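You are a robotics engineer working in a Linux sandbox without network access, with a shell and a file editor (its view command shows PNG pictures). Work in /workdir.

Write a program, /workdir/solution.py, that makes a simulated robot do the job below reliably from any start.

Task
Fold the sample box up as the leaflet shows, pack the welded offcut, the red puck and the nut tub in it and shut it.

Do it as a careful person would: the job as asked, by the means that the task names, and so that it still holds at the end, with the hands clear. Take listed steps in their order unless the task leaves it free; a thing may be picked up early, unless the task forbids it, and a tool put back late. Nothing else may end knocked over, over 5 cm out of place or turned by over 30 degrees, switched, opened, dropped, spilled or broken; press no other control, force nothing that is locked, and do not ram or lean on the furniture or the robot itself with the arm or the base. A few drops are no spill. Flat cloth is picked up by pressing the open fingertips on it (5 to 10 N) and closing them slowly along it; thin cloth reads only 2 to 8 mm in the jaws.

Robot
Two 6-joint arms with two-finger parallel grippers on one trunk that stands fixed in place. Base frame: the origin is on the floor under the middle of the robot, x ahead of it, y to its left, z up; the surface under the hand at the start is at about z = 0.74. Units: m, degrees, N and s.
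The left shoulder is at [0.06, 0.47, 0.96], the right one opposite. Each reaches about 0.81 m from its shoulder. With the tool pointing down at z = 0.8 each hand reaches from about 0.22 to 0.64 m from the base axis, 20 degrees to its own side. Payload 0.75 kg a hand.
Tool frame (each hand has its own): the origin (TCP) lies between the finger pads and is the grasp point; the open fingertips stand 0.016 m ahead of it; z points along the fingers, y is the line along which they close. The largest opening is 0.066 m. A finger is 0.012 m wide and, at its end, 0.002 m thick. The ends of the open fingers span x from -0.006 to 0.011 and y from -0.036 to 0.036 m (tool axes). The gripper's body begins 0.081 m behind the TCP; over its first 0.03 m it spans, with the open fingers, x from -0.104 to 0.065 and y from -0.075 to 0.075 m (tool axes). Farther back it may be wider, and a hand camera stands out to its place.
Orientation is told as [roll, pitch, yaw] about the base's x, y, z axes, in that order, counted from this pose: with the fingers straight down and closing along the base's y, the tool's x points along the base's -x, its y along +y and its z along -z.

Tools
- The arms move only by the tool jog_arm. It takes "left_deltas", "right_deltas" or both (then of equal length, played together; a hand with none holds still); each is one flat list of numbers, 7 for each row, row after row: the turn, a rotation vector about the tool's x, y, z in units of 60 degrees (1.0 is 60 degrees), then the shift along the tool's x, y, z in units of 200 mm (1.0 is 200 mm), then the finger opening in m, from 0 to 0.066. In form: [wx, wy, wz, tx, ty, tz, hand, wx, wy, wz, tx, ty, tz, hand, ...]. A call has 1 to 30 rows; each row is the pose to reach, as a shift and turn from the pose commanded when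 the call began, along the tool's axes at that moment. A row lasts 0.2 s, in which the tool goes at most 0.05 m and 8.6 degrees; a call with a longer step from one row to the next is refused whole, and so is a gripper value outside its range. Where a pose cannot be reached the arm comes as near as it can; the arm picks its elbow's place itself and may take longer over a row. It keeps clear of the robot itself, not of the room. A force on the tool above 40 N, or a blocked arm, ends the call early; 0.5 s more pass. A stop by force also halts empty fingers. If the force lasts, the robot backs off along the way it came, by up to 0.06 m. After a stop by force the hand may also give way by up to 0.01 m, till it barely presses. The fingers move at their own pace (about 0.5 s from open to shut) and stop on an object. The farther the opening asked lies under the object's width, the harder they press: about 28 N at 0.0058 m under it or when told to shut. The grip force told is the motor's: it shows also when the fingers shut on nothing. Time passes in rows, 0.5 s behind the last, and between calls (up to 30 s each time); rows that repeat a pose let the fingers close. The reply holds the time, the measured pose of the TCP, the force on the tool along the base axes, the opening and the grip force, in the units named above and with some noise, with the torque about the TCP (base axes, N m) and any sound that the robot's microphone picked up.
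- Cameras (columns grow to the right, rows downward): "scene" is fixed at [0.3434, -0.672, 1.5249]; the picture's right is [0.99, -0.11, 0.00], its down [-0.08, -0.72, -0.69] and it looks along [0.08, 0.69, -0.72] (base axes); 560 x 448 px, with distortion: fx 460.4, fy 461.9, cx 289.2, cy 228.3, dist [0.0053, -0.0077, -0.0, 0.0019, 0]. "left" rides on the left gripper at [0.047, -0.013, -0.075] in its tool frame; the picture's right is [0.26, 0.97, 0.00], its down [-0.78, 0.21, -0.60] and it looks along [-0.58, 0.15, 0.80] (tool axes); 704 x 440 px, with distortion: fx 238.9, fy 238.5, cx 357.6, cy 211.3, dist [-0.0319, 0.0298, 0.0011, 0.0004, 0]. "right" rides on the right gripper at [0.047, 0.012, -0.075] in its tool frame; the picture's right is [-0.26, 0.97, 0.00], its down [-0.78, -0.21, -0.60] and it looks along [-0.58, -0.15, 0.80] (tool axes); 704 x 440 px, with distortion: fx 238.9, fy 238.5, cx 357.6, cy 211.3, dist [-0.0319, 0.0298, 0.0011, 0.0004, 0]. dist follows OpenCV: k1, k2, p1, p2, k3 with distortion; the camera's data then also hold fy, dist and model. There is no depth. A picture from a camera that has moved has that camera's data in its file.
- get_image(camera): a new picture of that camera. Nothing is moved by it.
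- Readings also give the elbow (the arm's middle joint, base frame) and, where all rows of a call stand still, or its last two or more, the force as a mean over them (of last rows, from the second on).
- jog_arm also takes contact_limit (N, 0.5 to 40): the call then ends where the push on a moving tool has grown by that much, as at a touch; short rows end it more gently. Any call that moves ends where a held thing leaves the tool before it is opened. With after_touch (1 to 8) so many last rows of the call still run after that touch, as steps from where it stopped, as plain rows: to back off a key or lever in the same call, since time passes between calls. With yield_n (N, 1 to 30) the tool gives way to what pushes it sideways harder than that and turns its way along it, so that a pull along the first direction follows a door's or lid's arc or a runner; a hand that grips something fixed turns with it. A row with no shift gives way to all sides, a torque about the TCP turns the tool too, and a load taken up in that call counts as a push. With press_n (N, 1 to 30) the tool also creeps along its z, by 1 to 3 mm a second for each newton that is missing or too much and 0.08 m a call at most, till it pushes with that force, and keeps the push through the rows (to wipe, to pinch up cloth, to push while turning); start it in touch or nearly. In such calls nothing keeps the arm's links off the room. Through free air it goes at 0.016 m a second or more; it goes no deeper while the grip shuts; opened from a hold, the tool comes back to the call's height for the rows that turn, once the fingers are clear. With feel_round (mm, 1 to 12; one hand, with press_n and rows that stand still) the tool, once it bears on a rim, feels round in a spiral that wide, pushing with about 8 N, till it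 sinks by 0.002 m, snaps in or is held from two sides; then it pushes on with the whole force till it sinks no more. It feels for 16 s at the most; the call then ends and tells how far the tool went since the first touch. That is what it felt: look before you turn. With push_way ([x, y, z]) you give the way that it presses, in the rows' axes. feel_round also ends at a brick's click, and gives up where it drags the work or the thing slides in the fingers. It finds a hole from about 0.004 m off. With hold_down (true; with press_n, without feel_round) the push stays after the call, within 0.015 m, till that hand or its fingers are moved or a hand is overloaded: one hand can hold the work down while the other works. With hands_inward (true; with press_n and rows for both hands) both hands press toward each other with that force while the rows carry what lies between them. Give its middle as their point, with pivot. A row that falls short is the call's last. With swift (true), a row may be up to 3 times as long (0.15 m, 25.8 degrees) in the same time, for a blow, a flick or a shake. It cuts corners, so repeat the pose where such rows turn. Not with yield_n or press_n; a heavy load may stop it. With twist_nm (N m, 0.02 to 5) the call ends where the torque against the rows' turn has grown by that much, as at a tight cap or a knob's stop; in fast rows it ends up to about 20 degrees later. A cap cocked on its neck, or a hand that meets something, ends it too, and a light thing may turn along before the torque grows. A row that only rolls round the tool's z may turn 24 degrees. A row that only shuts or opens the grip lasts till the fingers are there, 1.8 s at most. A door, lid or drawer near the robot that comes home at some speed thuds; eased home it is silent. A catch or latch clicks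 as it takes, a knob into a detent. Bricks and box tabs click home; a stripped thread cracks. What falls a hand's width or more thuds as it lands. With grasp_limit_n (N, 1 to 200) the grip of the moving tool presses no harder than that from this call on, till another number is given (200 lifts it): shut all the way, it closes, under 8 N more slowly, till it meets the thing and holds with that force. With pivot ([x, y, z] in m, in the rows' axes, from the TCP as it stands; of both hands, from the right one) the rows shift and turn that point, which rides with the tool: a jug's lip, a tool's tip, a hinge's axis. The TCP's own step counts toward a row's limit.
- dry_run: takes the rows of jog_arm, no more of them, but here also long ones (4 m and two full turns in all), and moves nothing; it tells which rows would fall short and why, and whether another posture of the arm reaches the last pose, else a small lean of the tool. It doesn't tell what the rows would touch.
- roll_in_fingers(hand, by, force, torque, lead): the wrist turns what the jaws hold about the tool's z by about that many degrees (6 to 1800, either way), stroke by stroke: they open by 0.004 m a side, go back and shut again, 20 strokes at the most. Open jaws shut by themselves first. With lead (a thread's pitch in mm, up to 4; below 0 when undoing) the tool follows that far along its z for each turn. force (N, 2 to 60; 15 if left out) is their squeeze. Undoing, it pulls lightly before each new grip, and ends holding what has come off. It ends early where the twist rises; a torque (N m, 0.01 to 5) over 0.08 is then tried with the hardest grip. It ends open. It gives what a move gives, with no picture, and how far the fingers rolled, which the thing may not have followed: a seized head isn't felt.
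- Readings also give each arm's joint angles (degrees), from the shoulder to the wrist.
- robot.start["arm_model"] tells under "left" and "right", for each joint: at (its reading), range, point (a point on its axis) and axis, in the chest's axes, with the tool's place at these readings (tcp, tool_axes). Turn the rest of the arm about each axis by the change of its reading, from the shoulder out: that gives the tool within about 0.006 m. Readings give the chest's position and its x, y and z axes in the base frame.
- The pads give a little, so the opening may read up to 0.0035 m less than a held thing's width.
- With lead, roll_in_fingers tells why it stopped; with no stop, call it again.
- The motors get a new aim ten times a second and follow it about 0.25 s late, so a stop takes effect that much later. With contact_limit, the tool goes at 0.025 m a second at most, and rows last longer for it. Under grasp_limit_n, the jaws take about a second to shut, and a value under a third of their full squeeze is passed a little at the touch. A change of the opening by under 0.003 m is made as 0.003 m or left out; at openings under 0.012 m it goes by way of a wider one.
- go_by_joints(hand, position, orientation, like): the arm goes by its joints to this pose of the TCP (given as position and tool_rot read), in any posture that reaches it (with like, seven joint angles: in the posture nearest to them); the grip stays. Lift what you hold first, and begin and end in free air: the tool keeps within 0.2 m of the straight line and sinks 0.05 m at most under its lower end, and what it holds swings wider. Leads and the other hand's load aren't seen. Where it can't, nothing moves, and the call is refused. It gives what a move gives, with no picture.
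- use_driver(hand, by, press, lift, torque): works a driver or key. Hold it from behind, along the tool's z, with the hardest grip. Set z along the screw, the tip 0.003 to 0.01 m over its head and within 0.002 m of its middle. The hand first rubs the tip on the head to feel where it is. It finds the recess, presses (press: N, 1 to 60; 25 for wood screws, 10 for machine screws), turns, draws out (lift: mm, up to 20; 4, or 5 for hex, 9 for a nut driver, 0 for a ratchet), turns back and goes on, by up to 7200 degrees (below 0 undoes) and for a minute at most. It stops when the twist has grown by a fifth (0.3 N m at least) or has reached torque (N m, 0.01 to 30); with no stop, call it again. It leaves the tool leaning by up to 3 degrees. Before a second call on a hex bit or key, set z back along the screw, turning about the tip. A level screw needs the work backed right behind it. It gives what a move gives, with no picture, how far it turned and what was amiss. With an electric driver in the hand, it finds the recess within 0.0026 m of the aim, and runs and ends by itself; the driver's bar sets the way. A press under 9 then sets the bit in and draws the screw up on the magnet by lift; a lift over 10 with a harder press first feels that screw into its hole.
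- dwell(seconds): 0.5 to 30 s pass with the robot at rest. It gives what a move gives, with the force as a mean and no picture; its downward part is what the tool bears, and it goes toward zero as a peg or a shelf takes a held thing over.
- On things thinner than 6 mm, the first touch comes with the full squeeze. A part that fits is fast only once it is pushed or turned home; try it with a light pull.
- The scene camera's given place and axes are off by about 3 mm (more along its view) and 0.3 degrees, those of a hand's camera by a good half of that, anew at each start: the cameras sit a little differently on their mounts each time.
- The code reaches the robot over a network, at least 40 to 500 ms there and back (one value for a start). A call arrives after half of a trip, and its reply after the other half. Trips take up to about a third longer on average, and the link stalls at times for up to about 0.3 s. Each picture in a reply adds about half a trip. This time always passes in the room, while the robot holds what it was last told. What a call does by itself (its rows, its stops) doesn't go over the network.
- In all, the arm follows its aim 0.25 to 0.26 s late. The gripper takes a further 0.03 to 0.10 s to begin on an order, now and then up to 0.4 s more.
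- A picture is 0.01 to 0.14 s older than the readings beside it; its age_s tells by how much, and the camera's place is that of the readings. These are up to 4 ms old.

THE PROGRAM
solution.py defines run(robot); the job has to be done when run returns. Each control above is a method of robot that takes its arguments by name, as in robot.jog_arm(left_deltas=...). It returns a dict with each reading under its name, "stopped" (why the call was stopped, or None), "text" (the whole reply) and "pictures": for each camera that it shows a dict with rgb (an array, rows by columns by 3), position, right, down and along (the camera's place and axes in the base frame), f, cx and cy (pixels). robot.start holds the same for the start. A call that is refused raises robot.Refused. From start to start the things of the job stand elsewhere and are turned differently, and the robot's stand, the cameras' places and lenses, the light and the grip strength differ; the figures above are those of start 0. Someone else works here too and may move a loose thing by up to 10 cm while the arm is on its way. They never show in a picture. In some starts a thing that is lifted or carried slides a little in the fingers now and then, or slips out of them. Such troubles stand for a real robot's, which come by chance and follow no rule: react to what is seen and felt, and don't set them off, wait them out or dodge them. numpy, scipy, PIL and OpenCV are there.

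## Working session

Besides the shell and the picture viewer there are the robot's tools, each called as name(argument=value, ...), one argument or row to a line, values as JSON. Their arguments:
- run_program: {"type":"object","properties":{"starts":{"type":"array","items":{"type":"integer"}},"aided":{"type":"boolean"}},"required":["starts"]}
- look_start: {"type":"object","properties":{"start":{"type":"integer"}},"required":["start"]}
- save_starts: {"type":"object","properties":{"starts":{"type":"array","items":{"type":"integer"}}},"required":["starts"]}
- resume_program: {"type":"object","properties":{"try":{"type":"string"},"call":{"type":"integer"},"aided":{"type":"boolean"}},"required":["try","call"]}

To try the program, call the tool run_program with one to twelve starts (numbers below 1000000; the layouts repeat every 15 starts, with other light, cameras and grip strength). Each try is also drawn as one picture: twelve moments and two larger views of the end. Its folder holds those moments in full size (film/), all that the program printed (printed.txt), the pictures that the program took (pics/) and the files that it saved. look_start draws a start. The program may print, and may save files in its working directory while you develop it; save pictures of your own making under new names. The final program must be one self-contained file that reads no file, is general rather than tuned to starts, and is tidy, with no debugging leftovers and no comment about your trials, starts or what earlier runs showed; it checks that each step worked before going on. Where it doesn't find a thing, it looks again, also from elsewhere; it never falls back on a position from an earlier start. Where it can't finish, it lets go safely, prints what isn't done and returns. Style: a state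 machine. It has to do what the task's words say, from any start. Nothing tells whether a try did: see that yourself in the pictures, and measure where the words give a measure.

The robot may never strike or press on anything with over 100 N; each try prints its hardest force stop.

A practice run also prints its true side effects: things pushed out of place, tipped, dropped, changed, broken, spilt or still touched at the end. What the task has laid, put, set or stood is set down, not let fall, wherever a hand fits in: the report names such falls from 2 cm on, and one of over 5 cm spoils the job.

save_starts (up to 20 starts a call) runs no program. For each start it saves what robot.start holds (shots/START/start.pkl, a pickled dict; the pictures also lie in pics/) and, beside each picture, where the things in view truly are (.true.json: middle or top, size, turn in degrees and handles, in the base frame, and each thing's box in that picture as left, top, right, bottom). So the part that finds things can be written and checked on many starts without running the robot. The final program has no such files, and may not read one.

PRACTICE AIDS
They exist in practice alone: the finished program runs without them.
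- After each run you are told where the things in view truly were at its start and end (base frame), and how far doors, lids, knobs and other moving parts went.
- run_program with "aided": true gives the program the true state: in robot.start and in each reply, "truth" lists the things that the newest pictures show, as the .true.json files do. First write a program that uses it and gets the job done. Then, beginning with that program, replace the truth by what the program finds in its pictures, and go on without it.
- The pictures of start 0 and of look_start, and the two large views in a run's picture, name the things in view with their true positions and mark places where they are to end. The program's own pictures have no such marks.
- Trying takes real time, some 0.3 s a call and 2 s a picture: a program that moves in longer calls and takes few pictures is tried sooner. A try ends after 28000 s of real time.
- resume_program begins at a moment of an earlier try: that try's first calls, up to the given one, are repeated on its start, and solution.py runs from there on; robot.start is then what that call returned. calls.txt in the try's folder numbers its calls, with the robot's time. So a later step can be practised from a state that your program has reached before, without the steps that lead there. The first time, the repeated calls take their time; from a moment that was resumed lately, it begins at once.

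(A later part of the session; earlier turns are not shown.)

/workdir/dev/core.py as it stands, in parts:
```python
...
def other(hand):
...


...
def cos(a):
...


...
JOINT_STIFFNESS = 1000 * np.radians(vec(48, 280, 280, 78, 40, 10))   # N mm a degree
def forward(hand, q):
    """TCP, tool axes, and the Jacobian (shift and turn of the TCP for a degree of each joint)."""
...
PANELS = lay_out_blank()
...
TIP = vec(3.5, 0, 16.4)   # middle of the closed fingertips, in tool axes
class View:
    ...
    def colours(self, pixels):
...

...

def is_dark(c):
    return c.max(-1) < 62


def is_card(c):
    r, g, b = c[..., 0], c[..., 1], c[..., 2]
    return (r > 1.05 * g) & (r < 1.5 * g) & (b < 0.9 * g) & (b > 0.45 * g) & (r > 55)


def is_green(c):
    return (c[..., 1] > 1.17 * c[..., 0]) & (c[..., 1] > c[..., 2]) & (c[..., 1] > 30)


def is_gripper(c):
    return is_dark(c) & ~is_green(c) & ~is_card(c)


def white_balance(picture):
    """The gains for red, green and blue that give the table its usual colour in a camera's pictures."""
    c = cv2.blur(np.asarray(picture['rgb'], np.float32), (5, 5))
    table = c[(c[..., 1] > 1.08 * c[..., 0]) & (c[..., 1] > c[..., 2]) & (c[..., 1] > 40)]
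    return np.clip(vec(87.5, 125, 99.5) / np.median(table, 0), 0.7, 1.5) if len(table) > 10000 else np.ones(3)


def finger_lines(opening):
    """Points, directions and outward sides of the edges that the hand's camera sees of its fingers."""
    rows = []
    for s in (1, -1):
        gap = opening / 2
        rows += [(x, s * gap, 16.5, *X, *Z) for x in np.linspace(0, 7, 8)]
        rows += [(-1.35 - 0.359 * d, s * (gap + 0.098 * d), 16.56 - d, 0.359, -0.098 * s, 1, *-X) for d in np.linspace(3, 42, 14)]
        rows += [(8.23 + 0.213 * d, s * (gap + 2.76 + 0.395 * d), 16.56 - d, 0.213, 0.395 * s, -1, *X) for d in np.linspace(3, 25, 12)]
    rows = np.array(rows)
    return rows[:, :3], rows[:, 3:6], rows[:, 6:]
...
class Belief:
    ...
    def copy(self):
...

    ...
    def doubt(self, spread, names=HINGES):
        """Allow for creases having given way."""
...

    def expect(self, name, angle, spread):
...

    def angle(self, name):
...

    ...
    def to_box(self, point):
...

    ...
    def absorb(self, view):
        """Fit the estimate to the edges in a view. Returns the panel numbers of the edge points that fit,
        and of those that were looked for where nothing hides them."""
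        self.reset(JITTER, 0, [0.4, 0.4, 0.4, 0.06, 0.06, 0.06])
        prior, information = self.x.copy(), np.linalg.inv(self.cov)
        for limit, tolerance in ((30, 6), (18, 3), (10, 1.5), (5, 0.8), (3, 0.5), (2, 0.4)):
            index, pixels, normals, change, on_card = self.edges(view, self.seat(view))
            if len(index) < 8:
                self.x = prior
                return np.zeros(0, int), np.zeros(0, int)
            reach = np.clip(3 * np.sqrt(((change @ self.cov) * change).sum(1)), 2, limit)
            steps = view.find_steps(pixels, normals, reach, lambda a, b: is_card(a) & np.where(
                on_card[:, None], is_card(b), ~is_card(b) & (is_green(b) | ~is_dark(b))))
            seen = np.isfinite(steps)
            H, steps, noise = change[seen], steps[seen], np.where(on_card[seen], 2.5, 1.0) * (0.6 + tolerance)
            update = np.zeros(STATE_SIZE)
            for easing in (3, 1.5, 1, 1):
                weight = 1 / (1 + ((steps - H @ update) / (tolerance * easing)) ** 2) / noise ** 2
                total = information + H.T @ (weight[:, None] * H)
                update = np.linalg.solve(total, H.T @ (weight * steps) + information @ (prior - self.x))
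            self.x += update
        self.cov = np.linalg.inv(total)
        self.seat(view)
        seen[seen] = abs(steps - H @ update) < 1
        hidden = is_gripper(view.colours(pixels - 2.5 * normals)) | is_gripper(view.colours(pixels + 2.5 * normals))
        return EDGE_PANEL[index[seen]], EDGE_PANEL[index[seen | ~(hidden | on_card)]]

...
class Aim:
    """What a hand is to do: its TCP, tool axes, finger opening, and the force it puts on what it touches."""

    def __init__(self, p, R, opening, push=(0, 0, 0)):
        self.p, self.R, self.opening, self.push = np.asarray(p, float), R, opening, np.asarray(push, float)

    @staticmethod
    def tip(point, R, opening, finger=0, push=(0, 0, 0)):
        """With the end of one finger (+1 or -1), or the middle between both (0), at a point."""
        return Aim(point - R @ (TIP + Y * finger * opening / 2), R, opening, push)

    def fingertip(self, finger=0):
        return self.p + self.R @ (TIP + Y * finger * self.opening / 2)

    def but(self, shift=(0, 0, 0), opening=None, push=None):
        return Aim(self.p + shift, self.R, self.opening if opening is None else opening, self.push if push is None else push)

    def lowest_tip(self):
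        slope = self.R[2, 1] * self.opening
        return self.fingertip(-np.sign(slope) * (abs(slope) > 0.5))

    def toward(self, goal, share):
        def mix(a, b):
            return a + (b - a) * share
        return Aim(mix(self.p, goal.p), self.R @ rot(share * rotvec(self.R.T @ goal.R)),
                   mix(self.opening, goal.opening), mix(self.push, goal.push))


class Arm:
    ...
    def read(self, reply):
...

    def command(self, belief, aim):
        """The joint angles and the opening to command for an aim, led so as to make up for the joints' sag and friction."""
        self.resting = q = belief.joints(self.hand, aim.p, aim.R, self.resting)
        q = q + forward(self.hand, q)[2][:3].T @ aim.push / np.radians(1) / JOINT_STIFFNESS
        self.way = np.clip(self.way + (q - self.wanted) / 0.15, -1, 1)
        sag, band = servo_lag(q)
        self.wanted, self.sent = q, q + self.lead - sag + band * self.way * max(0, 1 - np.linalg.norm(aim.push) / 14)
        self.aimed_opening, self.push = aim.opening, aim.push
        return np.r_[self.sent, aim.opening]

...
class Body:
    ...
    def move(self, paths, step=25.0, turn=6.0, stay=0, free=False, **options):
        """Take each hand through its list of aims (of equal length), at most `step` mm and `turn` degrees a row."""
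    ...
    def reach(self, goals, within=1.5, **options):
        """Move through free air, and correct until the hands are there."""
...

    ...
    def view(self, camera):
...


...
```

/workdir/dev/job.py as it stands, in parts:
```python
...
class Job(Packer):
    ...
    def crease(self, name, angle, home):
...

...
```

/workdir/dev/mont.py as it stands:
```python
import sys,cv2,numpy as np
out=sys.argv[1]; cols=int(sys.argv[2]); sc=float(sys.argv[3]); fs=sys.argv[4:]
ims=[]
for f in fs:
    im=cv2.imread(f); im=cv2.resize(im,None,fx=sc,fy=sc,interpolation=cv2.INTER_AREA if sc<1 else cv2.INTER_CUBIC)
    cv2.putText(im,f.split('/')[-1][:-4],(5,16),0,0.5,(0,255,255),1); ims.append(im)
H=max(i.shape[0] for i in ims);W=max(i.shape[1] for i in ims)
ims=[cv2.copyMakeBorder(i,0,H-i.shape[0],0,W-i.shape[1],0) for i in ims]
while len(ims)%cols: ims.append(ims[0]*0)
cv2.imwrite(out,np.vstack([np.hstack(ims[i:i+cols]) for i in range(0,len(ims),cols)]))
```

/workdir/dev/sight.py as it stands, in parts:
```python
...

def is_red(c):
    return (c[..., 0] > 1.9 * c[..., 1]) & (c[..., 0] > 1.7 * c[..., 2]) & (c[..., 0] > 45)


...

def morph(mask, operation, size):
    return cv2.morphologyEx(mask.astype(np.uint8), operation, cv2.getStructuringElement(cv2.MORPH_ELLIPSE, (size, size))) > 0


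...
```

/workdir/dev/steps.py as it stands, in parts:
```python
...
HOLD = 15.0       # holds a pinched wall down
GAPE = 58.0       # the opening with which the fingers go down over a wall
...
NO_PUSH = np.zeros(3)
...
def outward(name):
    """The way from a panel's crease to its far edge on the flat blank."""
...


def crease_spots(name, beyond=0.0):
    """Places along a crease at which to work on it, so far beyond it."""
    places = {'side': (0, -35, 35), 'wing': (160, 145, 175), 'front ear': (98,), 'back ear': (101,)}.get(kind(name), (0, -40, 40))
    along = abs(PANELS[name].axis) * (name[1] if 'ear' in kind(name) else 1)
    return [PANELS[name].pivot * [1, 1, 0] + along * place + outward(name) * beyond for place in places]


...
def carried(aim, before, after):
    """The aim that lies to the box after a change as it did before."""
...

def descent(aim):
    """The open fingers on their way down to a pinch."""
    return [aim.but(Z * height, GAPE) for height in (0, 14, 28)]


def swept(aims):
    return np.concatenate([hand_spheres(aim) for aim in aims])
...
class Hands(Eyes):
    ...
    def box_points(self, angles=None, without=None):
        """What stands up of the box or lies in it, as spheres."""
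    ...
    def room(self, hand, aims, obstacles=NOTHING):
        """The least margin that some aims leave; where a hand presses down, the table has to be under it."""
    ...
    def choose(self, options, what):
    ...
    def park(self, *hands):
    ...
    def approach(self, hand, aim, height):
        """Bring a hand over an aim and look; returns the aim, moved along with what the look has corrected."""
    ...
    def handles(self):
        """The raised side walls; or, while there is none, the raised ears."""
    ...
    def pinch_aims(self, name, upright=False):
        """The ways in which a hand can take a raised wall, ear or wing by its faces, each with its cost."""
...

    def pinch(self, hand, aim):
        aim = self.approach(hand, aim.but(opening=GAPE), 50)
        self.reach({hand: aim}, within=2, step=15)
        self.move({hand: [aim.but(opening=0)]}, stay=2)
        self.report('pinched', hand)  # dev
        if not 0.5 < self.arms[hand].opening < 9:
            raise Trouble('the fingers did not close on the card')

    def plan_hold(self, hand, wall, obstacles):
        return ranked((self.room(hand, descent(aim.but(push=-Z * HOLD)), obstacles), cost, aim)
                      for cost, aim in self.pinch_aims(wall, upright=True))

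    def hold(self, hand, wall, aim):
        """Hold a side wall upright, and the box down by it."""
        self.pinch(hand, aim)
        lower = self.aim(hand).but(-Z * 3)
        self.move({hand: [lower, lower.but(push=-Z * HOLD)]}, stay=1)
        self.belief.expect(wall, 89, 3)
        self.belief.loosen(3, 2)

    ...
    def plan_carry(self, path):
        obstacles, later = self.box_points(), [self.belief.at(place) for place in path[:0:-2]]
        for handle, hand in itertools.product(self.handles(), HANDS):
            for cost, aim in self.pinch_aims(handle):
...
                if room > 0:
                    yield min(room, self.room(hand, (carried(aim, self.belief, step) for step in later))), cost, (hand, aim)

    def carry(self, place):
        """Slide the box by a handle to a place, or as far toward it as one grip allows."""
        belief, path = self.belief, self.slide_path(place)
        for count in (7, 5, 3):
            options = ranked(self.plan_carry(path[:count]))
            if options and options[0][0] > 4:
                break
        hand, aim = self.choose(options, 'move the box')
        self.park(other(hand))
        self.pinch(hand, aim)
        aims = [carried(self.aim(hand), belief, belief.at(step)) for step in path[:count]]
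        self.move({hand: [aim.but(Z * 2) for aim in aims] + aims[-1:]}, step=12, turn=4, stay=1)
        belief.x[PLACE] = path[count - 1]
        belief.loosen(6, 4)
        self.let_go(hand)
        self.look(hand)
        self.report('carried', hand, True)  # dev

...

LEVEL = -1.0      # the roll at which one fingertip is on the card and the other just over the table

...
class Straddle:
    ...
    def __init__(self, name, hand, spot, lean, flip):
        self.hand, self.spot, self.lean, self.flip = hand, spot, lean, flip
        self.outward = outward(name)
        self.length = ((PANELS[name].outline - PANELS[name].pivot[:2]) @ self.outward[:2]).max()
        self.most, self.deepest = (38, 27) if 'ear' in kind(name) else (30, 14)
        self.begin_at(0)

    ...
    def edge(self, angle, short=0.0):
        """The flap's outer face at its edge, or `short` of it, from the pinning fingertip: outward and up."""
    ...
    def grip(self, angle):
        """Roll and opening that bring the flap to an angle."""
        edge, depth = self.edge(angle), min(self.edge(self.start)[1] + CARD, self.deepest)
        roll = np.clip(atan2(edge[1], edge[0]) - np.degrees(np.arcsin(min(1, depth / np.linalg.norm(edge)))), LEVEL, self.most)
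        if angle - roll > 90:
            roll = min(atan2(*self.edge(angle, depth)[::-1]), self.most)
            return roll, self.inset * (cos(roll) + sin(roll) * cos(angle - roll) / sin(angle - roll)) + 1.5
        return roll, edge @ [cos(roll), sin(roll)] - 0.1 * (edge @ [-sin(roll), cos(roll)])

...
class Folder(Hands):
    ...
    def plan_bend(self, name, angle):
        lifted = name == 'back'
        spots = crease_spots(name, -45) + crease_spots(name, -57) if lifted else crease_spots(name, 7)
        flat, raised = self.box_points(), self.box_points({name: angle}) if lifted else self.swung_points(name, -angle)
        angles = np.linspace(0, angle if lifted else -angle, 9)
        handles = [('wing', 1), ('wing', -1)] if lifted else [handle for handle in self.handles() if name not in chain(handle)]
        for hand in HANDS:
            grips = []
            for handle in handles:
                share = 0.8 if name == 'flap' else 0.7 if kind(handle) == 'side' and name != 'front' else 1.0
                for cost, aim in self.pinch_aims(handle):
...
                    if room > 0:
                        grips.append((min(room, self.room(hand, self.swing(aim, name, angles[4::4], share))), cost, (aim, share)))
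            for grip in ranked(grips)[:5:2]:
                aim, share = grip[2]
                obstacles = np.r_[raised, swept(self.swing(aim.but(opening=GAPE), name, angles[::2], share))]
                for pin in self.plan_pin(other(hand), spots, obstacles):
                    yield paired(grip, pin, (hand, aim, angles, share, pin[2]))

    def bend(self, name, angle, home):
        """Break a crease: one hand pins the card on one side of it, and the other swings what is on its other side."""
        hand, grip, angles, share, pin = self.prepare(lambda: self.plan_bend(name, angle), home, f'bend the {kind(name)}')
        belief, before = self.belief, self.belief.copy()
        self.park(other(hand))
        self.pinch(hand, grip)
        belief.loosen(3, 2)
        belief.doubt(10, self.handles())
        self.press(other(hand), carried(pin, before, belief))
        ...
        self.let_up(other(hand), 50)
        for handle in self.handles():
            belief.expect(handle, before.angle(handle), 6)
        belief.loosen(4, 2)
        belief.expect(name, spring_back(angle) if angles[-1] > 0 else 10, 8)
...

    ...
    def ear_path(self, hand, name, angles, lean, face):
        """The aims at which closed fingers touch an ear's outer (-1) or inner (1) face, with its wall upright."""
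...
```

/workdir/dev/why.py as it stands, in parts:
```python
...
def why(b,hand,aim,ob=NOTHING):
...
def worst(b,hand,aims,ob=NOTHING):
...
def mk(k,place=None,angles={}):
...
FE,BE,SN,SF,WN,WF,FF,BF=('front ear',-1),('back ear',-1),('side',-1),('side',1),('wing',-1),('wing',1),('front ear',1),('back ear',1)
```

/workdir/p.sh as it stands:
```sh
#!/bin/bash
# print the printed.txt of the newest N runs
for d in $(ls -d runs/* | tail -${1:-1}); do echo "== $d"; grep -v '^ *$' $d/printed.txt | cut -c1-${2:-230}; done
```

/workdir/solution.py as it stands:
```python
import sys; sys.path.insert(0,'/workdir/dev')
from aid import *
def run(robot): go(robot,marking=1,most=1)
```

```bash
cd /workdir; ./p.sh 3 150 | wc;  for d in $(ls -d runs/* | tail -3); do echo $d; grep -v '^ *$' $d/printed.txt | cut -c1-150 | head -70; done
```

```text
    290    2700   12992
runs/068_start13
== survey n=0 t=0 cpu=0
   items fcut [456 -303 -40] e[4 4] puck [406 -225 0] e[1 5]  tub [458 297 0] e[4 3]
[8] survey: box[418 -5 741 -11]
== clear_table n=8 t=8 cpu=10
  > move the red puck room 31: r 0 66.0 [406 -225 740 180] [380 -260 740 180]
   item 10 puck 1.1 [4 0 0] 
clear_table: the red puck is not where it was
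== recover n=10 t=22 cpu=10
   items fcut [455 -303 -38] e[3 4] puck [406 -225 0] e[1 5]  tub [457 296 0] e[3 2]
[21] recovered:
== clear_table n=21 t=39 cpu=26
  > move the red puck room 49: r 0 66.0 [406 -225 740 330] [380 -260 740 0]
   item 23 puck 1.8 [3 2 0] 
   item 26 puck 1.7 [2 2 0] 
[29] grasped: |r e[2 1 0] o39
   item 31 puck 1.9 [3 1 -4] slip[0 0 -4]
[36] set down: |r e[1 2 2] o49
   item 37 puck 1.8 [3 1 0] 
== raise_handle n=37 t=73 cpu=26
  > fold an ear room 11: front ear -1
  > fold the front ear room 11: l [-98 -56] -10 -1
   marks [3.3 1.9]
[47] stroke to 51: FE-=47 |l e[-3 -2 -1] o52
[51] rest: FE-=20
   marks [3.4 2. ] [3.8 2.3]
[58] stroke to 76: FE-=70 |l e[-2 -5 1] o45
[62] rest: FE-=34
   marks [3.4 2. ] [3.9 2.4] [3.3 2. ]
[69] stroke to 96: FE-=102 box[415 0 742 -13] |l e[-1 2 -2] o32
[73] rest: FE-=51
   marks [4.  2.5] [3.4 2.1] [3.3 2. ]
[80] stroke to 140: FE-=146 |l e[1 -1 -1] o15
[84] rest: FE-=77
== raise_sides n=84 t=154 cpu=31
  > move the box room 30: r [-102 -56 6][0 0 -10]
[89] pinched: FE-=90 |r e[1 0 -1] o2
[93] carried: FE-=78 box[403 -44 742 28] |r e[1 1 2] o58
  > bend the side room 14: r [-102 -56 9][6 0 -8]  1.0 [91 35 4][1 -2 -10]
[97] pinched: FE-=90 |r e[1 0 0] o2
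   look 99 0.62 0.59
[101] pressed: |l e[0 1 -1] o0
[102] swung: back=13 lid=5 S+=47 W+=10 box[427 -32 806 30] |r e[-3 -2 -4] o2 |l e[-2 2 0] o0
[108] bent: back=0 lid=0 S+=10 W+=2 FE-=77 box[401 -46 742 29]
  > bend the wing room 19: r [-102 -56 9][6 0 -8]  1.0 [87 160 3][0 0 -10]
[115] pinched: FE-=90 |r e[0 1 -1] o2
   look 117 0.65 0.61
[119] pressed: |l e[1 -1 -1] o0
[120] swung: lid=5 BE+=6 W+=41 S-=10 FE-=81 box[430 -28 808 29] |r e[-3 2 -2] o2 |l e[1 -1 0] o0
[126] bent: lid=0 BE+=1 W+=8 S-=-0 FE-=77 box[400 -45 742 28]
  > fold the side room 25: l [84 35] 25 1
   marks [3.3 2.1] [3.3 2. ] [1.9 4.2]
[136] stroke to 62: S+=68 |l e[1 2 -1] o47
[140] rest: S+=32
   marks [3.5 2.2] [2.1 4.5] [2.1 4.5]
[147] stroke to 83: S+=89 |l e[-1 1 0] o41
[151] rest: S+=44
   marks [2.2 4.6] [2.2 4.6] [2.2 4.6]
[157] stroke to 150: S+=135 BE+=-2 |l e[6 2 0] o17
[161] rest: S+=71
  > move the box room 10: l [84 35 8][0 -5 -9]
[168] pinched: S+=90 |l e[-2 1 -2] o2
[172] carried: S+=71 box[411 -40 742 2] |l e[1 -1 4] o58
  > move the box room 21: r [84 -35 8][0 5 -9]
   look 175 0.67 0.79
[177] pinched: S+=90 |r e[0 2 1] o2
[181] carried: S+=71 box[415 -29 742 -13] |r e[-1 0 1] o58
  > bend the side room 25: r [84 -35 8][0 3 -9]  0.7 [-91 35 5][3 -3 -9]
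[186] pinched: S+=89 |r e[-1 1 0] o2
   look 188 0.57 0.53
[190] pressed: |l e[-1 2 -1] o0
runs/068_start17
== survey n=0 t=0 cpu=0
   items fcut [307 -366 99] e[3 -5] puck [387 -249 0] e[4 -5]  tub [320 292 0] e[7 -5]
[8] survey: box[377 57 741 161]
== clear_table n=8 t=7 cpu=9
  > move the red puck room 55: r 0 66.0 [387 -249 740 0] [380 -300 740 0]
   item 10 puck 1.9 [2 -6 0] 
   item 12 puck 1.9 [2 -6 0] 
[14] grasped: |r e[0 0 -1] o39
   item 16 puck 1.9 [1 -6 -3] slip[0 0 -2]
[21] set down: |r e[-1 -1 0] o49
   item 22 puck 1.8 [0 -7 0] 
== raise_handle n=22 t=31 cpu=10
  > fold an ear room 21: front ear 1
  > fold the front ear room 21: l [98 -56] 0 1
   marks [1.9 3.2]
[30] stroke to 51: |l e[-1 0 -1] o49
[34] rest:
   marks [2.  3.3] [1.7 3.1]
[42] stroke to 53: FE+=48 |l e[-1 -3 1] o54
[46] rest: FE+=20
   marks [2.1 3.4] [1.7 3.1] [2.  3.2]
[52] stroke to 78: FE+=90 |l e[0 1 -2] o38
[56] rest: FE+=44
   marks [1.7 3.1] [2.  3.2] [2.3 3.5]
[61] stroke to 140: FE+=147 |l e[1 -2 -1] o11
[65] rest: FE+=79
== raise_sides n=65 t=106 cpu=15
  > move the box room 45: l [102 -56 6][0 0 -10]
[69] pinched: FE+=90 |l e[1 -1 -2] o2
[73] carried: FE+=79 box[406 47 742 153] |l e[-2 -1 4] o58
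  > bend the side room 20: l [102 -56 9][-6 0 -8]  1.0 [-91 35 5][1 -4 -9]
[79] pinched: FE+=90 |l e[1 0 0] o2
[83] pressed: |r e[1 2 0] o0
[84] swung: back=13 lid=5 S-=49 W-=13 box[432 37 806 150] |l e[2 -6 -2] o2 |r e[1 4 0] o0
[90] bent: back=-0 lid=0 FE+=78 S-=9 W-=2 box[403 50 742 152]
  > bend the wing room 16: l [102 -56 9][-6 0 -8]  1.0 [-86 160 3][0 0 -10]
[97] pinched: FE+=90 |l e[2 1 -2] o2
[101] pressed: |r e[-1 0 0] o0
[102] swung: lid=6 S+=13 FE+=79 BE-=7 W-=39 box[437 35 807 149] |l e[1 -5 -2] o2 |r e[-3 0 1] o0
[108] bent: lid=0 S+=-0 BE-=1 W-=8 box[403 52 742 152]
  > fold the side room 24: r [-84 35] -25 -1
   marks [1.5 2.8] [1.9 3. ] [4.4 1.7]
[118] stroke to 63: S-=30 |r e[-1 3 -2] o46
[122] rest:
   marks [1.9 3. ] [4.5 1.8] [4.2 2.1]
[129] stroke to 83: S-=85 |r e[-2 3 -2] o41
[133] rest: S-=42
   marks [4.5 1.9] [4.3 2.2] [4.2 1.6]
[139] stroke to 150: S-=135 |r e[-6 2 -1] o16
[143] rest: S-=71
  > move the box room 9: r [-84 35 8][0 -5 -9]
[149] pinched: S-=90 |r e[1 1 -1] o2
[153] carried: S-=71 box[408 40 742 179] |r e[-1 0 3] o59
  > move the box room 21: l [-84 -35 8][0 5 -9]
[160] pinched: S-=89 |l e[0 2 4] o2
[164] carried: S-=71 box[412 33 742 -167] |l e[1 2 4] o58
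  > bend the side room 25: l [-84 -35 8][0 3 -9]  0.7 [91 35 5][-3 -3 -9]
[171] pinched: S-=90 |l e[1 0 -1] o2
[175] pressed: |r e[1 1 -1] o0
[176] swung: back=4 S+=43 W+=19 S-=78 box[382 30 807 -165] |l e[-8 -4 1] o2 |r e[1 1 1] o0
[182] bent: back=-0 S+=9 W+=6(0) S-=71 box[412 33 742 -168]
  > bend the wing room 24: l [-84 -35 8][0 3 -9]  0.7 [87 160 4][-2 -1 -10]
[189] pinched: S-=90 |l e[-1 1 1] o2
[193] pressed: W+=1 |r e[0 2 0] o0
[194] swung: back=-5 lid=3 W+=47 S-=80 box[376 26 806 -165] |l e[-2 -3 2] o2 |r e[2 1 0] o0
   look 200 0.69 0.84
[200] bent: back=-0 lid=0 S+=9(21) FE+=78(71) W+=9 S-=71 box[414 33 742 -167]
  > fold the side room 24: l [84 -35] -18 -1
   marks [4.5 2.5] [4.4 1.9] [4.9 3.4]
[208] stroke to 79: S+=85 |l e[1 -1 -1] o39
runs/068_start20
== survey n=0 t=0 cpu=1
   items fcut [390 -220 129] e[1 -2] puck [356 -323 0] e[0 -1]  tub [384 301 0] e[3 -7]
[8] survey: box[440 95 741 -36]
== clear_table n=8 t=9 cpu=10
  > move the welded offcut room 51: r 0 66.0 [390 -220 740 309] [420 -260 740 309]
   item 10 fcut 2.3 [0 -2 0] 
   item 13 fcut 2.2 [0 -3 0] 
[15] grasped: |r e[1 1 0] o40
   item 17 fcut 1.0 [0 -3 -2] slip[0 -1 -2]
[24] set down: |r e[1 2 0] o50
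   item 25 fcut 2.2 [-1 -2 0] 
== raise_handle n=25 t=40 cpu=11
  > fold an ear room 37: front ear -1
  > fold the front ear room 37: l [-98 -56] 0 -1
   marks [3. 2.]
[34] stroke to 51: |l e[2 1 -2] o50
[38] rest:
   marks [3.1 2. ] [3.1 2. ]
[45] stroke to 53: FE-=9 |l e[1 -2 -1] o50
[49] rest:
   marks [3.1 2. ] [3. 2.] [3.1 1.7]
[57] stroke to 63: FE-=54 |l e[2 -5 0] o49
[61] rest: FE-=25
   marks [3. 2.] [3.1 1.7] [3.2 1.7]
[68] stroke to 79: FE-=88 |l e[-1 2 -2] o41
[72] rest: FE-=44
   marks [3.1 1.7] [3.2 1.7] [3.1 1.9]
[78] stroke to 140: FE-=141 |l e[0 -2 -1] o14
[82] rest: FE-=76
== raise_sides n=82 t=147 cpu=17
  > move the box room 15: r [-102 -57 7][0 4 -9]
   !! 89 stopped in row 2 (right hand): the force on the tool passed its limit at 40 N (the readings are from after the stop); the commanded pose is n
raise_sides: stopped in row 2 (right hand): the force on the tool passed its limit at 40 N (the readings are from after the stop); the commanded pose 
== recover n=89 t=162 cpu=17
   items fcut [419 -260 130] e[0 -2] puck [355 -325 0] e[-1 -3]  tub [384 308 0] e[3 0]
[100] recovered: FE-=67
== raise_sides n=100 t=179 cpu=34
  > move the box room 16: r [-102 -57 8][-2 4 -9]
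   !! 106 stopped in row 2 (right hand): the force on the tool passed its limit at 40 N (the readings are from after the stop); the commanded pose is 
raise_sides: stopped in row 2 (right hand): the force on the tool passed its limit at 40 N (the readings are from after the stop); the commanded pose 
== give_up n=106 t=204 cpu=34
Not done: raise sides, and what follows it.
```

```bash
cd /workdir; for d in runs/068_start13 runs/068_start17; do echo $d; grep -v '^ *$' $d/printed.txt | grep -v marks | cut -c1-170 | awk '/^\[19[0-9]\]/{p=1} p'; done; grep '!!' runs/068_start20/printed.txt | head -1 | cut -c1-100; grep -A1 '^89\|^ *89' runs/068_start20/calls.txt | cut -c1-400
```

```text
runs/068_start13
[190] pressed: |l e[-1 2 -1] o0
[191] swung: back=4 S+=77 S-=44 W-=19 box[385 -23 808 -15] |r e[7 -2 3] o2 |l e[-2 2 1] o0
   look 197 0.68 0.65
[197] bent: back=-0 S+=70 S-=10 W-=6 box[418 -25 742 -11]
  > bend the wing room 22: r [84 -35 8][0 3 -9]  0.7 [-87 160 4][2 -1 -10]
[204] pinched: S+=89 |r e[-1 -1 -1] o2
[208] pressed: W-=1 |l e[-1 0 -1] o0
[209] swung: back=-5 S+=77 W-=49 box[383 -20 807 -11] |r e[3 -1 4] o2 |l e[-2 -1 0] o0
   look 215 0.59 0.70
[215] bent: back=-0 S+=70 S-=10(22) W-=9 box[418 -26 742 -11]
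  > fold the side room 24: r [-84 -35] 18 -1
[223] stroke to 79: S-=83 |r e[-2 0 -1] o39
[227] rest: S-=40
[232] stroke to 86: S-=92 |r e[-2 -3 -1] o41
[236] rest: S-=46
  > turn the front ear room 30: r 0 [-84 35 9][0 -6 -8]
[243] pinched: S-=89 box[425 -28 742 -11] |l e[5 -1 9] o2
[251] pushed: FE-=-58 |r e[-1 0 1] o0
[256] ear: S-=50 FE-=-6 box[430 -31 742 -10]
  > fold the side room 23: r [-84 -35] 18 -1
[264] stroke to 150: S-=142 FE-=-19 BE-=-16 |r e[-5 0 0] o18
[268] rest: S-=73 FE-=-8 BE-=-0
== fold_front_ears n=268 t=500 cpu=47
  > turn the front ear room 28: r 0 [-84 35 9][0 -6 -8]
[275] pinched: S-=89 box[437 -30 743 -10] |l e[2 -1 1] o2
[283] pushed: FE-=147 |r e[2 0 0] o0
[288] ear: S-=73 FE-=78 box[442 -34 742 -10]
  > move the box room 29: r [-84 -35 6][0 0 -10]
[293] pinched: S-=90 |r e[0 -1 -3] o2
[297] carried: S-=73 box[400 1 742 12] |r e[1 3 4] o58
  > turn the front ear room 24: r 30 [84 35 8][0 -5 -9]
[304] pinched: S+=90 |l e[-1 0 1] o2
[313] pushed: FE+=158 |r e[-3 3 -4] o0
[318] ear: S+=71 FE+=82
== roll_front_wall n=318 t=582 cpu=52
  > move the box room 29: r [-84 -35 6][0 0 -10]
[323] pinched: S-=90 |r e[0 -1 -1] o2
[327] carried: S-=73 box[411 -19 742 -15] |r e[1 2 2] o58
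  > bend the front room 27: l [-84 35 10][0 -8 -6]  1.0 [0 -66 6][-2 5 -8]
[332] pinched: S-=90 |l e[0 -1 1] o2
[336] pressed: |r e[1 2 0] o0
[337] swung: front=51 FE-=86 box[406 -41 787 -15] |l e[1 0 0] o2 |r e[0 2 0] o0
[343] bent: front=9 S-=73 FE-=78 box[412 -20 742 -15]
  > move the box room 33: l [-84 35 7][0 -2 -10]
[348] pinched: S-=90 |l e[-1 0 -2] o2
[352] carried: S-=73 box[417 11 742 8] |l e[2 -1 3] o58
  > roll the front wall room 23: r 1 -10 [84 35 8][0 -5 -9]
[356] pinched: S+=90 |l e[0 0 0] o2
[361] roll: front=17 |r e[2 -14 -6] o0
[362] roll: front=44 top=9 inner=8 FE+=85 box[420 19 741 7] |r e[6 4 7] o0
[363] roll: front=82 FE+=89 FE-=86 |r e[-5 5 -1] o0
[364] roll: front=88 |r e[-1 3 2] o30
[365] roll: FE-=92 |r e[2 -2 -1] o66
[366] roll: front=92 top=15 inner=12 FE+=107 FE-=95 |r e[3 -3 1] o66
[367] roll: top=34 FE+=111 FE-=100 |r e[3 0 3] o66
[368] roll: inner=30 |r e[3 0 3] o66
[369] roll: top=38 inner=38 S-=79 |r e[-3 2 -1] o48
[370] roll: top=56 |r e[-4 3 1] o46
[371] roll: inner=49 |r e[-3 4 4] o43
[372] roll: front=86 FE+=89 FE-=92 |r e[3 5 5] o66
[373] roll: front=83 FE-=88 |r e[0 3 5] o66
[374] roll: front=86 FE-=92 |r e[-2 3 4] o66
[375] roll: top=61 FE-=88 |r e[-2 3 3] o66
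[376] roll: front=90 top=67 inner=58 S-=85 FE-=94 |r e[-1 -3 -4] o41
[377] roll: top=72 FE-=92 |r e[-1 1 0] o34
[378] roll: front=87 top=84 |r e[0 1 1] o30
[379] roll: top=92 S-=89 |r e[0 0 0] o28
[380] roll: top=96 inner=62 |r e[1 0 1] o28
[381] roll: |r e[1 2 2] o28
[382] roll: front=90 top=70 inner=110 box[420 14 741 9] |r e[1 1 2] o8
   look 388 0.38 0.41
roll_front_wall: the box does not look as it should
== recover n=388 t=703 cpu=57
   items fcut [452 -308 -40] e[0 -1] puck [375 -262 0] e[-2 -1]  tub [453 291 0] e[-1 -3]
[401] recovered: front=52 top=50(65) inner=56(116) S+=71(76) FE+=82(100) S-=73(88) FE-=78(89) BE-=-0(5) W-=9(15)
== roll_front_wall n=401 t=727 cpu=78
  > roll the front wall room 23: r 1 0 [84 35 8][0 -5 -9]
   look 403 0.61 0.65
[407] pinched: S+=89 FE+=86 |l e[-1 -3 1] o2
   look 410 0.04 -0.01
roll_front_wall: the box does not look as it should
== give_up n=410 t=762 cpu=79
Not done: roll front wall, and what follows it.
runs/068_start17
[193] pressed: W+=1 |r e[0 2 0] o0
[194] swung: back=-5 lid=3 W+=47 S-=80 box[376 26 806 -165] |l e[-2 -3 2] o2 |r e[2 1 0] o0
   look 200 0.69 0.84
[200] bent: back=-0 lid=0 S+=9(21) FE+=78(71) W+=9 S-=71 box[414 33 742 -167]
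  > fold the side room 24: l [84 -35] -18 -1
[208] stroke to 79: S+=85 |l e[1 -1 -1] o39
[212] rest: S+=42 FE+=78(71)
  > turn the front ear room 30: l 0 [84 35 9][0 -6 -8]
[218] pinched: S+=7 box[427 37 750 -166] |r e[4 0 -2] o0
raise_sides: the fingers did not close on the card
== recover n=218 t=385 cpu=27
   items fcut [303 -365 100] e[-1 -4] puck [379 -299 0] e[-1 -5]  tub [316 293 0] e[3 -4]
[229] recovered: S+=20 box[437 31 742 -172]
== raise_sides n=229 t=401 cpu=43
  > move the box room 20: l [-84 -35 8][0 5 -9]
[235] pinched: S-=88 |l e[0 3 3] o2
[239] carried: S-=71 box[416 36 742 -166] |l e[-1 -1 2] o58
  > fold the side room 22: l [84 -35] -18 1
[247] stroke to 80: S+=87 FE+=75 |l e[1 -1 -1] o38
[251] rest: S+=44
  > turn the front ear room 30: l 0 [84 35 9][0 -6 -8]
[258] pinched: S+=9 box[433 32 754 -171] |r e[4 1 -2] o0
raise_sides: the fingers did not close on the card
== give_up n=258 t=467 cpu=45
Not done: raise sides, and what follows it.
   !! 89 stopped in row 2 (right hand): the force on the tool passed its limit at 40 N (the readings
89 161.8 s jog_arm
90 163.1 s jog_arm
```

```bash
cd /workdir; cat runs/047_start13/solution.py | cut -c1-220; grep -v '^ *$' runs/047_start13/printed.txt | cut -c1-170 | head -20; cat runs/048_start13/solution.py | cut -c1-220;  grep -v '^ *$' runs/048_start13/printed.txt | cut -c1-170 | head -20; cat dev/roll.py | cut -c1-200 | tail -32
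```

```text
import sys; sys.path.insert(0,'/workdir/dev')
from aid import *
from steps import *
class D(Dev,Hands): pass
def run(robot):
    try: job(robot)
    except Trouble as e: print('TROUBLE',e)
    print(' '*3000)
FE,BE,SN,SF,WN,WF,FF,BF=('front ear',-1),('back ear',-1),('side',-1),('side',1),('wing',-1),('wing',1),('front ear',1),('back ear',1)
from roll import *
def job(robot):
    b=D(robot); b.load('046_start13/state_315.pkl'); B=b.belief
    hand,holder,s='right','left',-1
    a=b.aim(hand)
    b.move({hand:[a]},stay=2); b.report('hold',hand); print(b.last['text'])
    for o in (9,12,15,20,30):
        b.move({hand:[a.but(opening=o)]},stay=3); b.report(f'open {o}',hand); print([l for l in b.last['text'].split('\n') if 'ound' in l or 'click' in l])
    b.save()
[316] hold: front=90 top=70 inner=110 S+=89 FE+=90 W+=8 S-=88 FE-=90 box[414  15 742   9] |r e[ 1 -1  0] o8.3 F[14 17 -7]
time: 540.2
left_position: [0.4916, 0.0648, 0.764]
left_tool_rot: [-0.3, -29.5, -84.4]
left_force: [-2.1, 0.7, 13.0]
left_mean force: [-1.31, 0.64, 11.91]
left_wrist_torque: [0.01, -0.05, 0.09]
left_opening: 0.0019
left_grasp_force: 31.8
left_joint angles: [36.0, 51.2, 0.0, 71.8, 33.8, 41.8, -71.1]
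left_elbow: [0.279, 0.311, 1.101]
right_position: [0.3704, -0.0394, 0.761]
right_tool_rot: [1.0, 12.5, -167.9]
right_force: [12.2, 19.1, -6.9]
right_mean force: [11.68, 19.37, -7.11]
right_wrist_torque: [-0.15, -0.08, 0.14]
right_opening: 0.0083
right_grasp_force: 31.8
right_joint angles: [57.9, 45.6, 0.0, 79.3, -13.1, 47.8, -126.0]
right_elbow: [0.1961, -0.2529, 1.1271]
import sys; sys.path.insert(0,'/workdir/dev')
from aid import *
from steps import *
class D(Dev,Hands): pass
def run(robot):
    try: job(robot)
    except Trouble as e: print('TROUBLE',e)
    print(' '*3000)
FE,BE,SN,SF,WN,WF,FF,BF=('front ear',-1),('back ear',-1),('side',-1),('side',1),('wing',-1),('wing',1),('front ear',1),('back ear',1)
from roll import *
def job(robot):
    b=D(robot); b.load('047_start13/state_321.pkl'); B=b.belief
    hand,holder,s='right','left',-1
    def show(t): A=b.true_angles(); print('     ',t,[A.get(k) for k in ('front','top','inner')],b.arms[hand].force)
    b.let_up(hand,55); b.let_go(holder); b.park(holder)
    for k,v in {'front':90,'top':72,'inner':107,FE:90,FF:90,SN:88,SF:88}.items(): B.expect(k,v,2)
    B.loosen(3,2); b.look(hand); b.report('look',hand,True)
    R=tool_axes(B.axes@-Y,-10,8,1)
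    b.reach({hand:touch(B.to_world(vec(-20,-54,70)),R,0)},grasp_limit_n=200); b.look(hand); b.report('look',hand,True); show('')
    a=touch(B.to_world(vec(-20,-54,42)),R,0)
    b.reach({hand:a.but(Z*6)})
    for f in (8,15,22,28):
        b.move({hand:[a.but(push=-Z*f)]},step=4,stay=2); b.report(f'press {f}',hand); show(f)
    b.let_up(hand,40); show('up'); b.look(hand); b.save()
[326] look: front=90 top=71 inner=107 S+=89 S-=88 FE-=90 W-=9 box[411  13 741   9] |r e[2 3 5] o30.4 F[ 3  4 -6]
[329] look: |r e[ 0  0 -1] o0.0 F[-11 -11   1]
       [89.6, 71.4, 107.0] [ -9.1 -13.    0.6]
[333] press 8: top=79 inner=100 |r e[-2  0 -1] o0.0 F[ 3  4 10]
      8 [89.4, 79.0, 99.7] [2.5 4.1 9.7]
   SOUND 334 heard: click, click
   !! 334 {'heard': 'click, click'}
[334] press 15: |r e[-2 -2 -1] o0.0 F[-6 -6 11]
      15 [89.2, 80.8, 97.9] [-4.9 -6.7 11.3]
[335] press 22: box[411  13 746   9] |r e[-2 -3 -1] o0.0 F[-2 -4 18]
      22 [89.2, 80.8, 97.9] [-1.1 -3.9 18. ]
[336] press 28: top=82 inner=97 |r e[-2 -4 -1] o0.0 F[-1 -2 23]
      28 [89.2, 81.7, 97.1] [-1.  -2.4 23.2]
      up [89.2, 82.0, 96.8] [-1.2  0.6 -8. ]
   saved 338
from steps import *
def dirn(a): return vec(0,-cos(a),sin(a))
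def strip(front,top,inner,r):
    """point of the inner wall's outer face and its normal"""
    d=front+top+inner
    return PANELS['front'].pivot+37.2*dirn(front)+6.7*dirn(front+top)+r*dirn(d)+1.5*dirn(d-90),dirn(d-90)
def at(u,z): return vec(0,-59.2-u,z),Z
def roll_path(B,s,flip,end_lean):
    """s: the side that the trailing finger holds"""
    def aim(spot,turn,roll,lean,opening,x=42):
        across=B.axes@(X*s*cos(turn)-Y*sin(turn))
        return touch(B.to_world(spot[0]+X*s*x),tool_axes(across,-s*lean,roll,flip),opening,-flip,normal=B.axes@spot[1])
    P={}
    P['lift']=[aim(at(98,3),0,0,30,0),aim(at(73,4),0,0,30,0)]+[aim(strip(f,0,0,r),0,0,l,0) for f,r,l in ((20,27,30),(35,26,30),(50,26,28),(65,26,26),(80,26,24),(90,26,22))]
    P['over']=[aim(strip(91,t,12,26),0,r,l,o) for t,r,l,o in ((3,6,16,30),(18,13,10,66),(33,20,5,66),(48,25,2,66),(60,25,2,66))]
    P['side']=[aim(strip(91,62,12,26),0,25,2,48),aim(strip(91,78,12,26),0,18,4,45),aim(strip(90,90,14,26),0,10,6,43)]
    P['pivot']=[aim(strip(90,90,14,26),t,10,6+(end_lean-6)*t/90,o) for t,o in ((0,66),(30,66),(60,66),(90,66),(90,40))]
    P['die']=[aim(at(u,z),90,r,end_lean,o) for u,z,r,o in ((-28,27,8,34),(-25,21,5,30),(-23,16,3,27),(-22,11,0,26),(-22,5,0,26))]
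    P['shut']=[aim(at(-3.5,5),90,0,end_lean,0)]
    return P
def plan(b,hand,s):
    B=b.belief; out=[]
    for flip in (1,-1):
        for el in (10,0,-10,-20,-30):
            P=roll_path(B,s,flip,el); allp=sum(P.values(),[])
            r=b.room(hand,allp,NOTHING)
            if r<=0: continue
            ob=np.r_[b.box_points({('side',-s):90}),swept(allp[::2])]
            g=ranked((min(r,b.room(other(hand),[a.but(opening=GAPE)],ob)),c+0.2*abs(el),(flip,el,a)) for c,a in b.pinch_aims(('side',-s),(0,)))
            out+=g[:1]
    return out
```

```bash
cd /workdir/runs/068_start13; python3 ../../dev/mont.py /workdir/v/m.png 3 0.75 look_010i.jpg look_023i.jpg look_031i.jpg ../068_start20/look_017i.jpg look_188.jpg look_215.jpg
```

```text
(no output)
```

View /workdir/v/m.png

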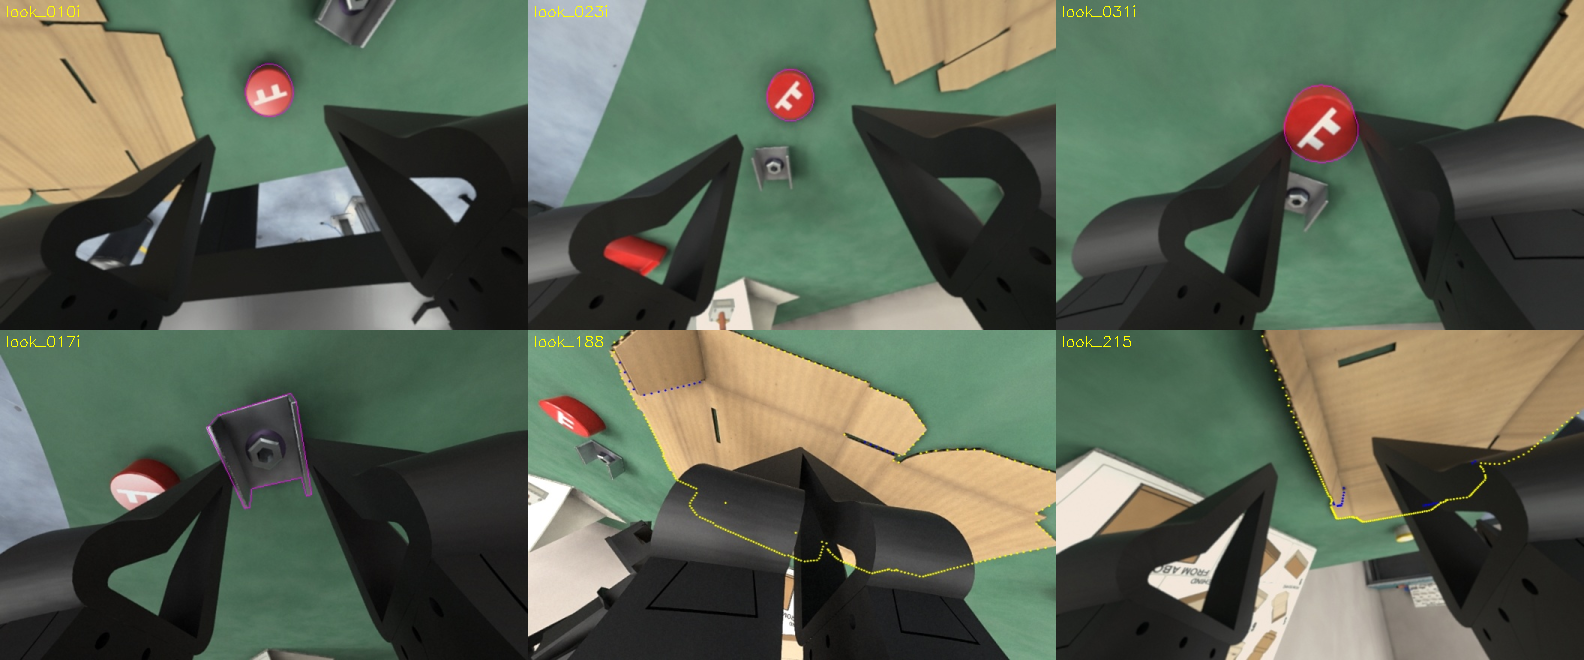

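```bash
cd /workdir/dev; python3 - <<'X'
s=open('sight.py').read()
a=s.index('def is_red(c):'); b=s.index('def morph(')
s=s[:a]+s[b:]
open('sight.py','w').write(s)
s=open('core.py').read()
a=s.index('def is_dark(c):'); b=s.index('def white_balance(')
s=s[:a]+'''def is_dark(c):
    return c.max(-1) < 62


def is_card(c):
    r, g, b = np.moveaxis(c, -1, 0)
    return (r > 1.05 * g) & (r < 1.5 * g) & (b < 0.9 * g) & (b > 0.45 * g) & (r > 55)


def is_green(c):
    r, g, b = np.moveaxis(c, -1, 0)
    return (g > 1.17 * r) & (g > b) & (g > 30)


def is_red(c):
    r, g, b = np.moveaxis(c, -1, 0)
    return (r > 1.3 * b) & (r + 1.2 * b > 2.5 * g) & (r > 55)


def is_yellow(c):
    r, g, b = np.moveaxis(c, -1, 0)
    return (b < 0.53 * g) & (r > 0.9 * g) & (r < 1.7 * g - 0.9 * b) & (g > 70)


def is_colourless(c):
    return ~(is_green(c) | is_card(c) | is_red(c) | is_yellow(c))


def is_gripper(c):
    return is_dark(c) & is_colourless(c)


'''+s[b:]
s=s.replace("hidden = is_gripper(view.colours(pixels - 2.5 * normals)) | is_gripper(view.colours(pixels + 2.5 * normals))",
"hidden = is_colourless(view.colours(pixels - 3 * normals)) | is_gripper(view.colours(pixels + 2.5 * normals))")
# torque of an off-centre push
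s=s.replace('''    """What a hand is to do: its TCP, tool axes, finger opening, and the force it puts on what it touches."""

    def __init__(self, p, R, opening, push=(0, 0, 0)):
        self.p, self.R, self.opening, self.push = np.asarray(p, float), R, opening, np.asarray(push, float)
''','''    """What a hand is to do: its TCP, tool axes, finger opening, and the force that it puts on something with a finger."""

    def __init__(self, p, R, opening, push=(0, 0, 0), finger=0):
        self.p, self.R, self.opening, self.push, self.finger = np.asarray(p, float), R, opening, np.asarray(push, float), finger
''')
s=s.replace("return Aim(point - R @ (TIP + Y * finger * opening / 2), R, opening, push)","return Aim(point - R @ (TIP + Y * finger * opening / 2), R, opening, push, finger)")
s=s.replace("return Aim(self.p + shift, self.R, self.opening if opening is None else opening, self.push if push is None else push)",
"return Aim(self.p + shift, self.R, self.opening if opening is None else opening, self.push if push is None else push, self.finger)")
s=s.replace("mix(self.opening, goal.opening), mix(self.push, goal.push))","mix(self.opening, goal.opening), mix(self.push, goal.push), goal.finger)")
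s=s.replace("""        q = q + forward(self.hand, q)[2][:3].T @ aim.push / np.radians(1) / JOINT_STIFFNESS
""","""        load = np.r_[aim.push / np.radians(1), np.cross(aim.fingertip(aim.finger) - aim.p, aim.push)]
        q = q + forward(self.hand, q)[2].T @ load / JOINT_STIFFNESS
""")
open('core.py','w').write(s)
s=open('steps.py').read()
s=s.replace("LEVEL = -1.0 ","LEVEL = -2.0 ")
s=s.replace('''def descent(aim):
    """The open fingers on their way down to a pinch."""
    return [aim.but(Z * height, GAPE) for height in (0, 14, 28)]


''','')
s=s.replace('''    def pinch(self, hand, aim):
        aim = self.approach(hand, aim.but(opening=GAPE), 50)
        self.reach({hand: aim}, within=2, step=15)
        self.move({hand: [aim.but(opening=0)]}, stay=2)
''','''    def gaping(self, name, aim):
        """The open fingers before a pinch, set evenly about the panel however far that leans."""
        opened = aim.but(self.belief.axes @ outward(name) * depth(name) * cos(min(self.angle(name), 90)) / 2, GAPE, NO_PUSH)
        return opened.but(Z * (aim.fingertip() - opened.lowest_tip())[2])

    def descent(self, name, aim):
        return [self.gaping(name, aim).but(Z * height) for height in (0, 14, 28)]

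    def pinch(self, hand, name, aim):
        before = self.belief.copy()
        self.reach({hand: self.approach(hand, self.gaping(name, aim), 50)}, within=2, step=15)
        self.move({hand: [carried(aim, before, self.belief)]}, step=6, stay=2)
''')
s=s.replace('''def crease_spots(name''','''def depth(name):
    """How far a panel reaches from its crease."""
    return ((PANELS[name].outline - PANELS[name].pivot[:2]) @ outward(name)[:2]).max()


def crease_spots(name''')
s=s.replace('''        self.outward = outward(name)
        self.length = ((PANELS[name].outline - PANELS[name].pivot[:2]) @ self.outward[:2]).max()
''','''        self.outward, self.length = outward(name), depth(name)
''')
s=s.replace("edge, depth = self.edge(angle), min(","edge, bite = self.edge(angle), min(").replace("min(1, depth / np.linalg.norm(edge))","min(1, bite / np.linalg.norm(edge))").replace("self.edge(angle, depth)","self.edge(angle, bite)")
s=s.replace("self.room(hand, descent(aim.but(push=-Z * HOLD)), obstacles), cost, aim)","self.room(hand, [aim.but(push=-Z * HOLD), *self.descent(wall, aim)], obstacles), cost, aim)")
s=s.replace("        self.pinch(hand, aim)\n        lower =","        self.pinch(hand, wall, aim)\n        lower =")
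s=s.replace('''                room = self.room(hand, descent(aim), obstacles)
                if room > 0:
                    yield min(room, self.room(hand, (carried(aim, self.belief, step) for step in later))), cost, (hand, aim)''','''                room = self.room(hand, self.descent(handle, aim), obstacles)
                if room > 0:
                    yield min(room, self.room(hand, (carried(aim, self.belief, step) for step in later))), cost, (hand, handle, aim)''')
s=s.replace('''        hand, aim = self.choose(options, 'move the box')
        self.park(other(hand))
        self.pinch(hand, aim)''','''        hand, handle, aim = self.choose(options, 'move the box')
        self.park(other(hand))
        self.pinch(hand, handle, aim)''')
s=s.replace("room = self.room(hand, descent(aim), flat)","room = self.room(hand, self.descent(handle, aim), flat)")
s=s.replace("cost, (aim, share)))","cost, (handle, aim, share)))").replace("aim, share = grip[2]","handle, aim, share = grip[2]").replace("(hand, aim, angles, share, pin[2])","(hand, handle, aim, angles, share, pin[2])")
s=s.replace("hand, grip, angles, share, pin = self.prepare","hand, handle, grip, angles, share, pin = self.prepare").replace("self.pinch(hand, grip)","self.pinch(hand, handle, grip)")
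s=s.replace("""        for handle in self.handles():
            belief.expect(handle, before.angle(handle), 6)
""","""        belief.expect(handle, before.angle(handle), 4)
""").replace("belief.doubt(10, self.handles())","belief.expect(handle, 88, 8)")
open('steps.py','w').write(s)
X
grep -n "class Straddle" -B3 steps.py | head -5; grep -n "depth" steps.py | head -20; python3 q4.py; python3 mock.py 13 5 | cut -c1-900
```

```text
322-    return 0.59 * (angle - 15)
323-
324-
325:class Straddle:
31:def depth(name):
207:        opened = aim.but(self.belief.axes @ outward(name) * depth(name) * cos(min(self.angle(name), 90)) / 2, GAPE, NO_PUSH)
331:        self.outward, self.length = outward(name), depth(name)
welded offcut 57 [-1.   0.7  1.1  1.3  1.6  2.2] false []
red puck 59 [-1.   1.5  1.9  2.   2.1  2.1] false [(1.8, 11, 'l', '[466 -305]'), (1.6, 41, 'l', '[462 -303]')]
nut tub 42 [-1.   1.1  1.8  2.1  2.2  2.4] false []
13 edge [285, 285] leaf 685  @[418 -5 -11] move_redpuck 50; foldanear 9; fold_frontear 9; @[405 -45 28] bend_side 14; bend_wing 17; fold_side 24; carry 9; @[416 -29 -13] bend_side 24; bend_wing 24; fold_side 25;raise_sides: no room to turn the front ear
   FAIL
   t=394 n=140 cpu=15
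5 edge [280, 280] leaf 640  @[440 95 -36] move_weldedoffcut 51; foldanear 37; fold_frontear 37; @[405 -45 28] bend_side 14; bend_wing 17; fold_side 24; carry 9; @[416 -29 -13] bend_side 24; bend_wing 24; fold_side 25;raise_sides: no room to turn the front ear
   FAIL
   t=396 n=140 cpu=14
```

```bash
cd /workdir/dev; cat > q1.py <<'X'
from why import *
b=mk(13,(416,-29,-13),{FE:77,SN:44,SF:71})
ob=b.box_points({SN:90}); path=b.ear_path('right',FE,np.linspace(97,-45,4),0,1); taken=np.r_[ob,swept(path)]
out=[]
for cost,aim in b.pinch_aims(SN,True):
    out.append((min(why(b,'left',a,taken)[0] for a in b.descent(SN,aim)),I(b.belief.to_box(aim.fingertip())),I(aim.R[:,2]@b.belief.axes*10),worst(b,'left',[aim],taken),worst(b,'left',b.descent(SN,aim),taken),worst(b,'left',b.descent(SN,aim),ob)))
for o in sorted(out,reverse=True)[:5]: print(o)
X
python3 q1.py
```

```text
13 edge [285, 285] leaf 685 
(34.22846052023465, '[-84 35 10]', '[0 -8 -6]', 'obst3:-4', 'table:34', 'table:34')
(30.21964689134461, '[-84 35 9]', '[0 -6 -8]', 'obst0:-4', 'table:30', 'table:30')
(17.125759281468973, '[-84 35 8]', '[0 -5 -9]', 'obst0:-5', 'obst21:17', 'q1(40):39')
(11.631566849043764, '[-84 35 9]', '[0 -6 -8]', 'obst3:-5', 'obst19:12', 'q1(41):38')
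(-6.884932785816019, '[-84 0 10]', '[0 -8 -6]', 'obst19:-19', 'obst21:-7', 'obst21:-7')
```

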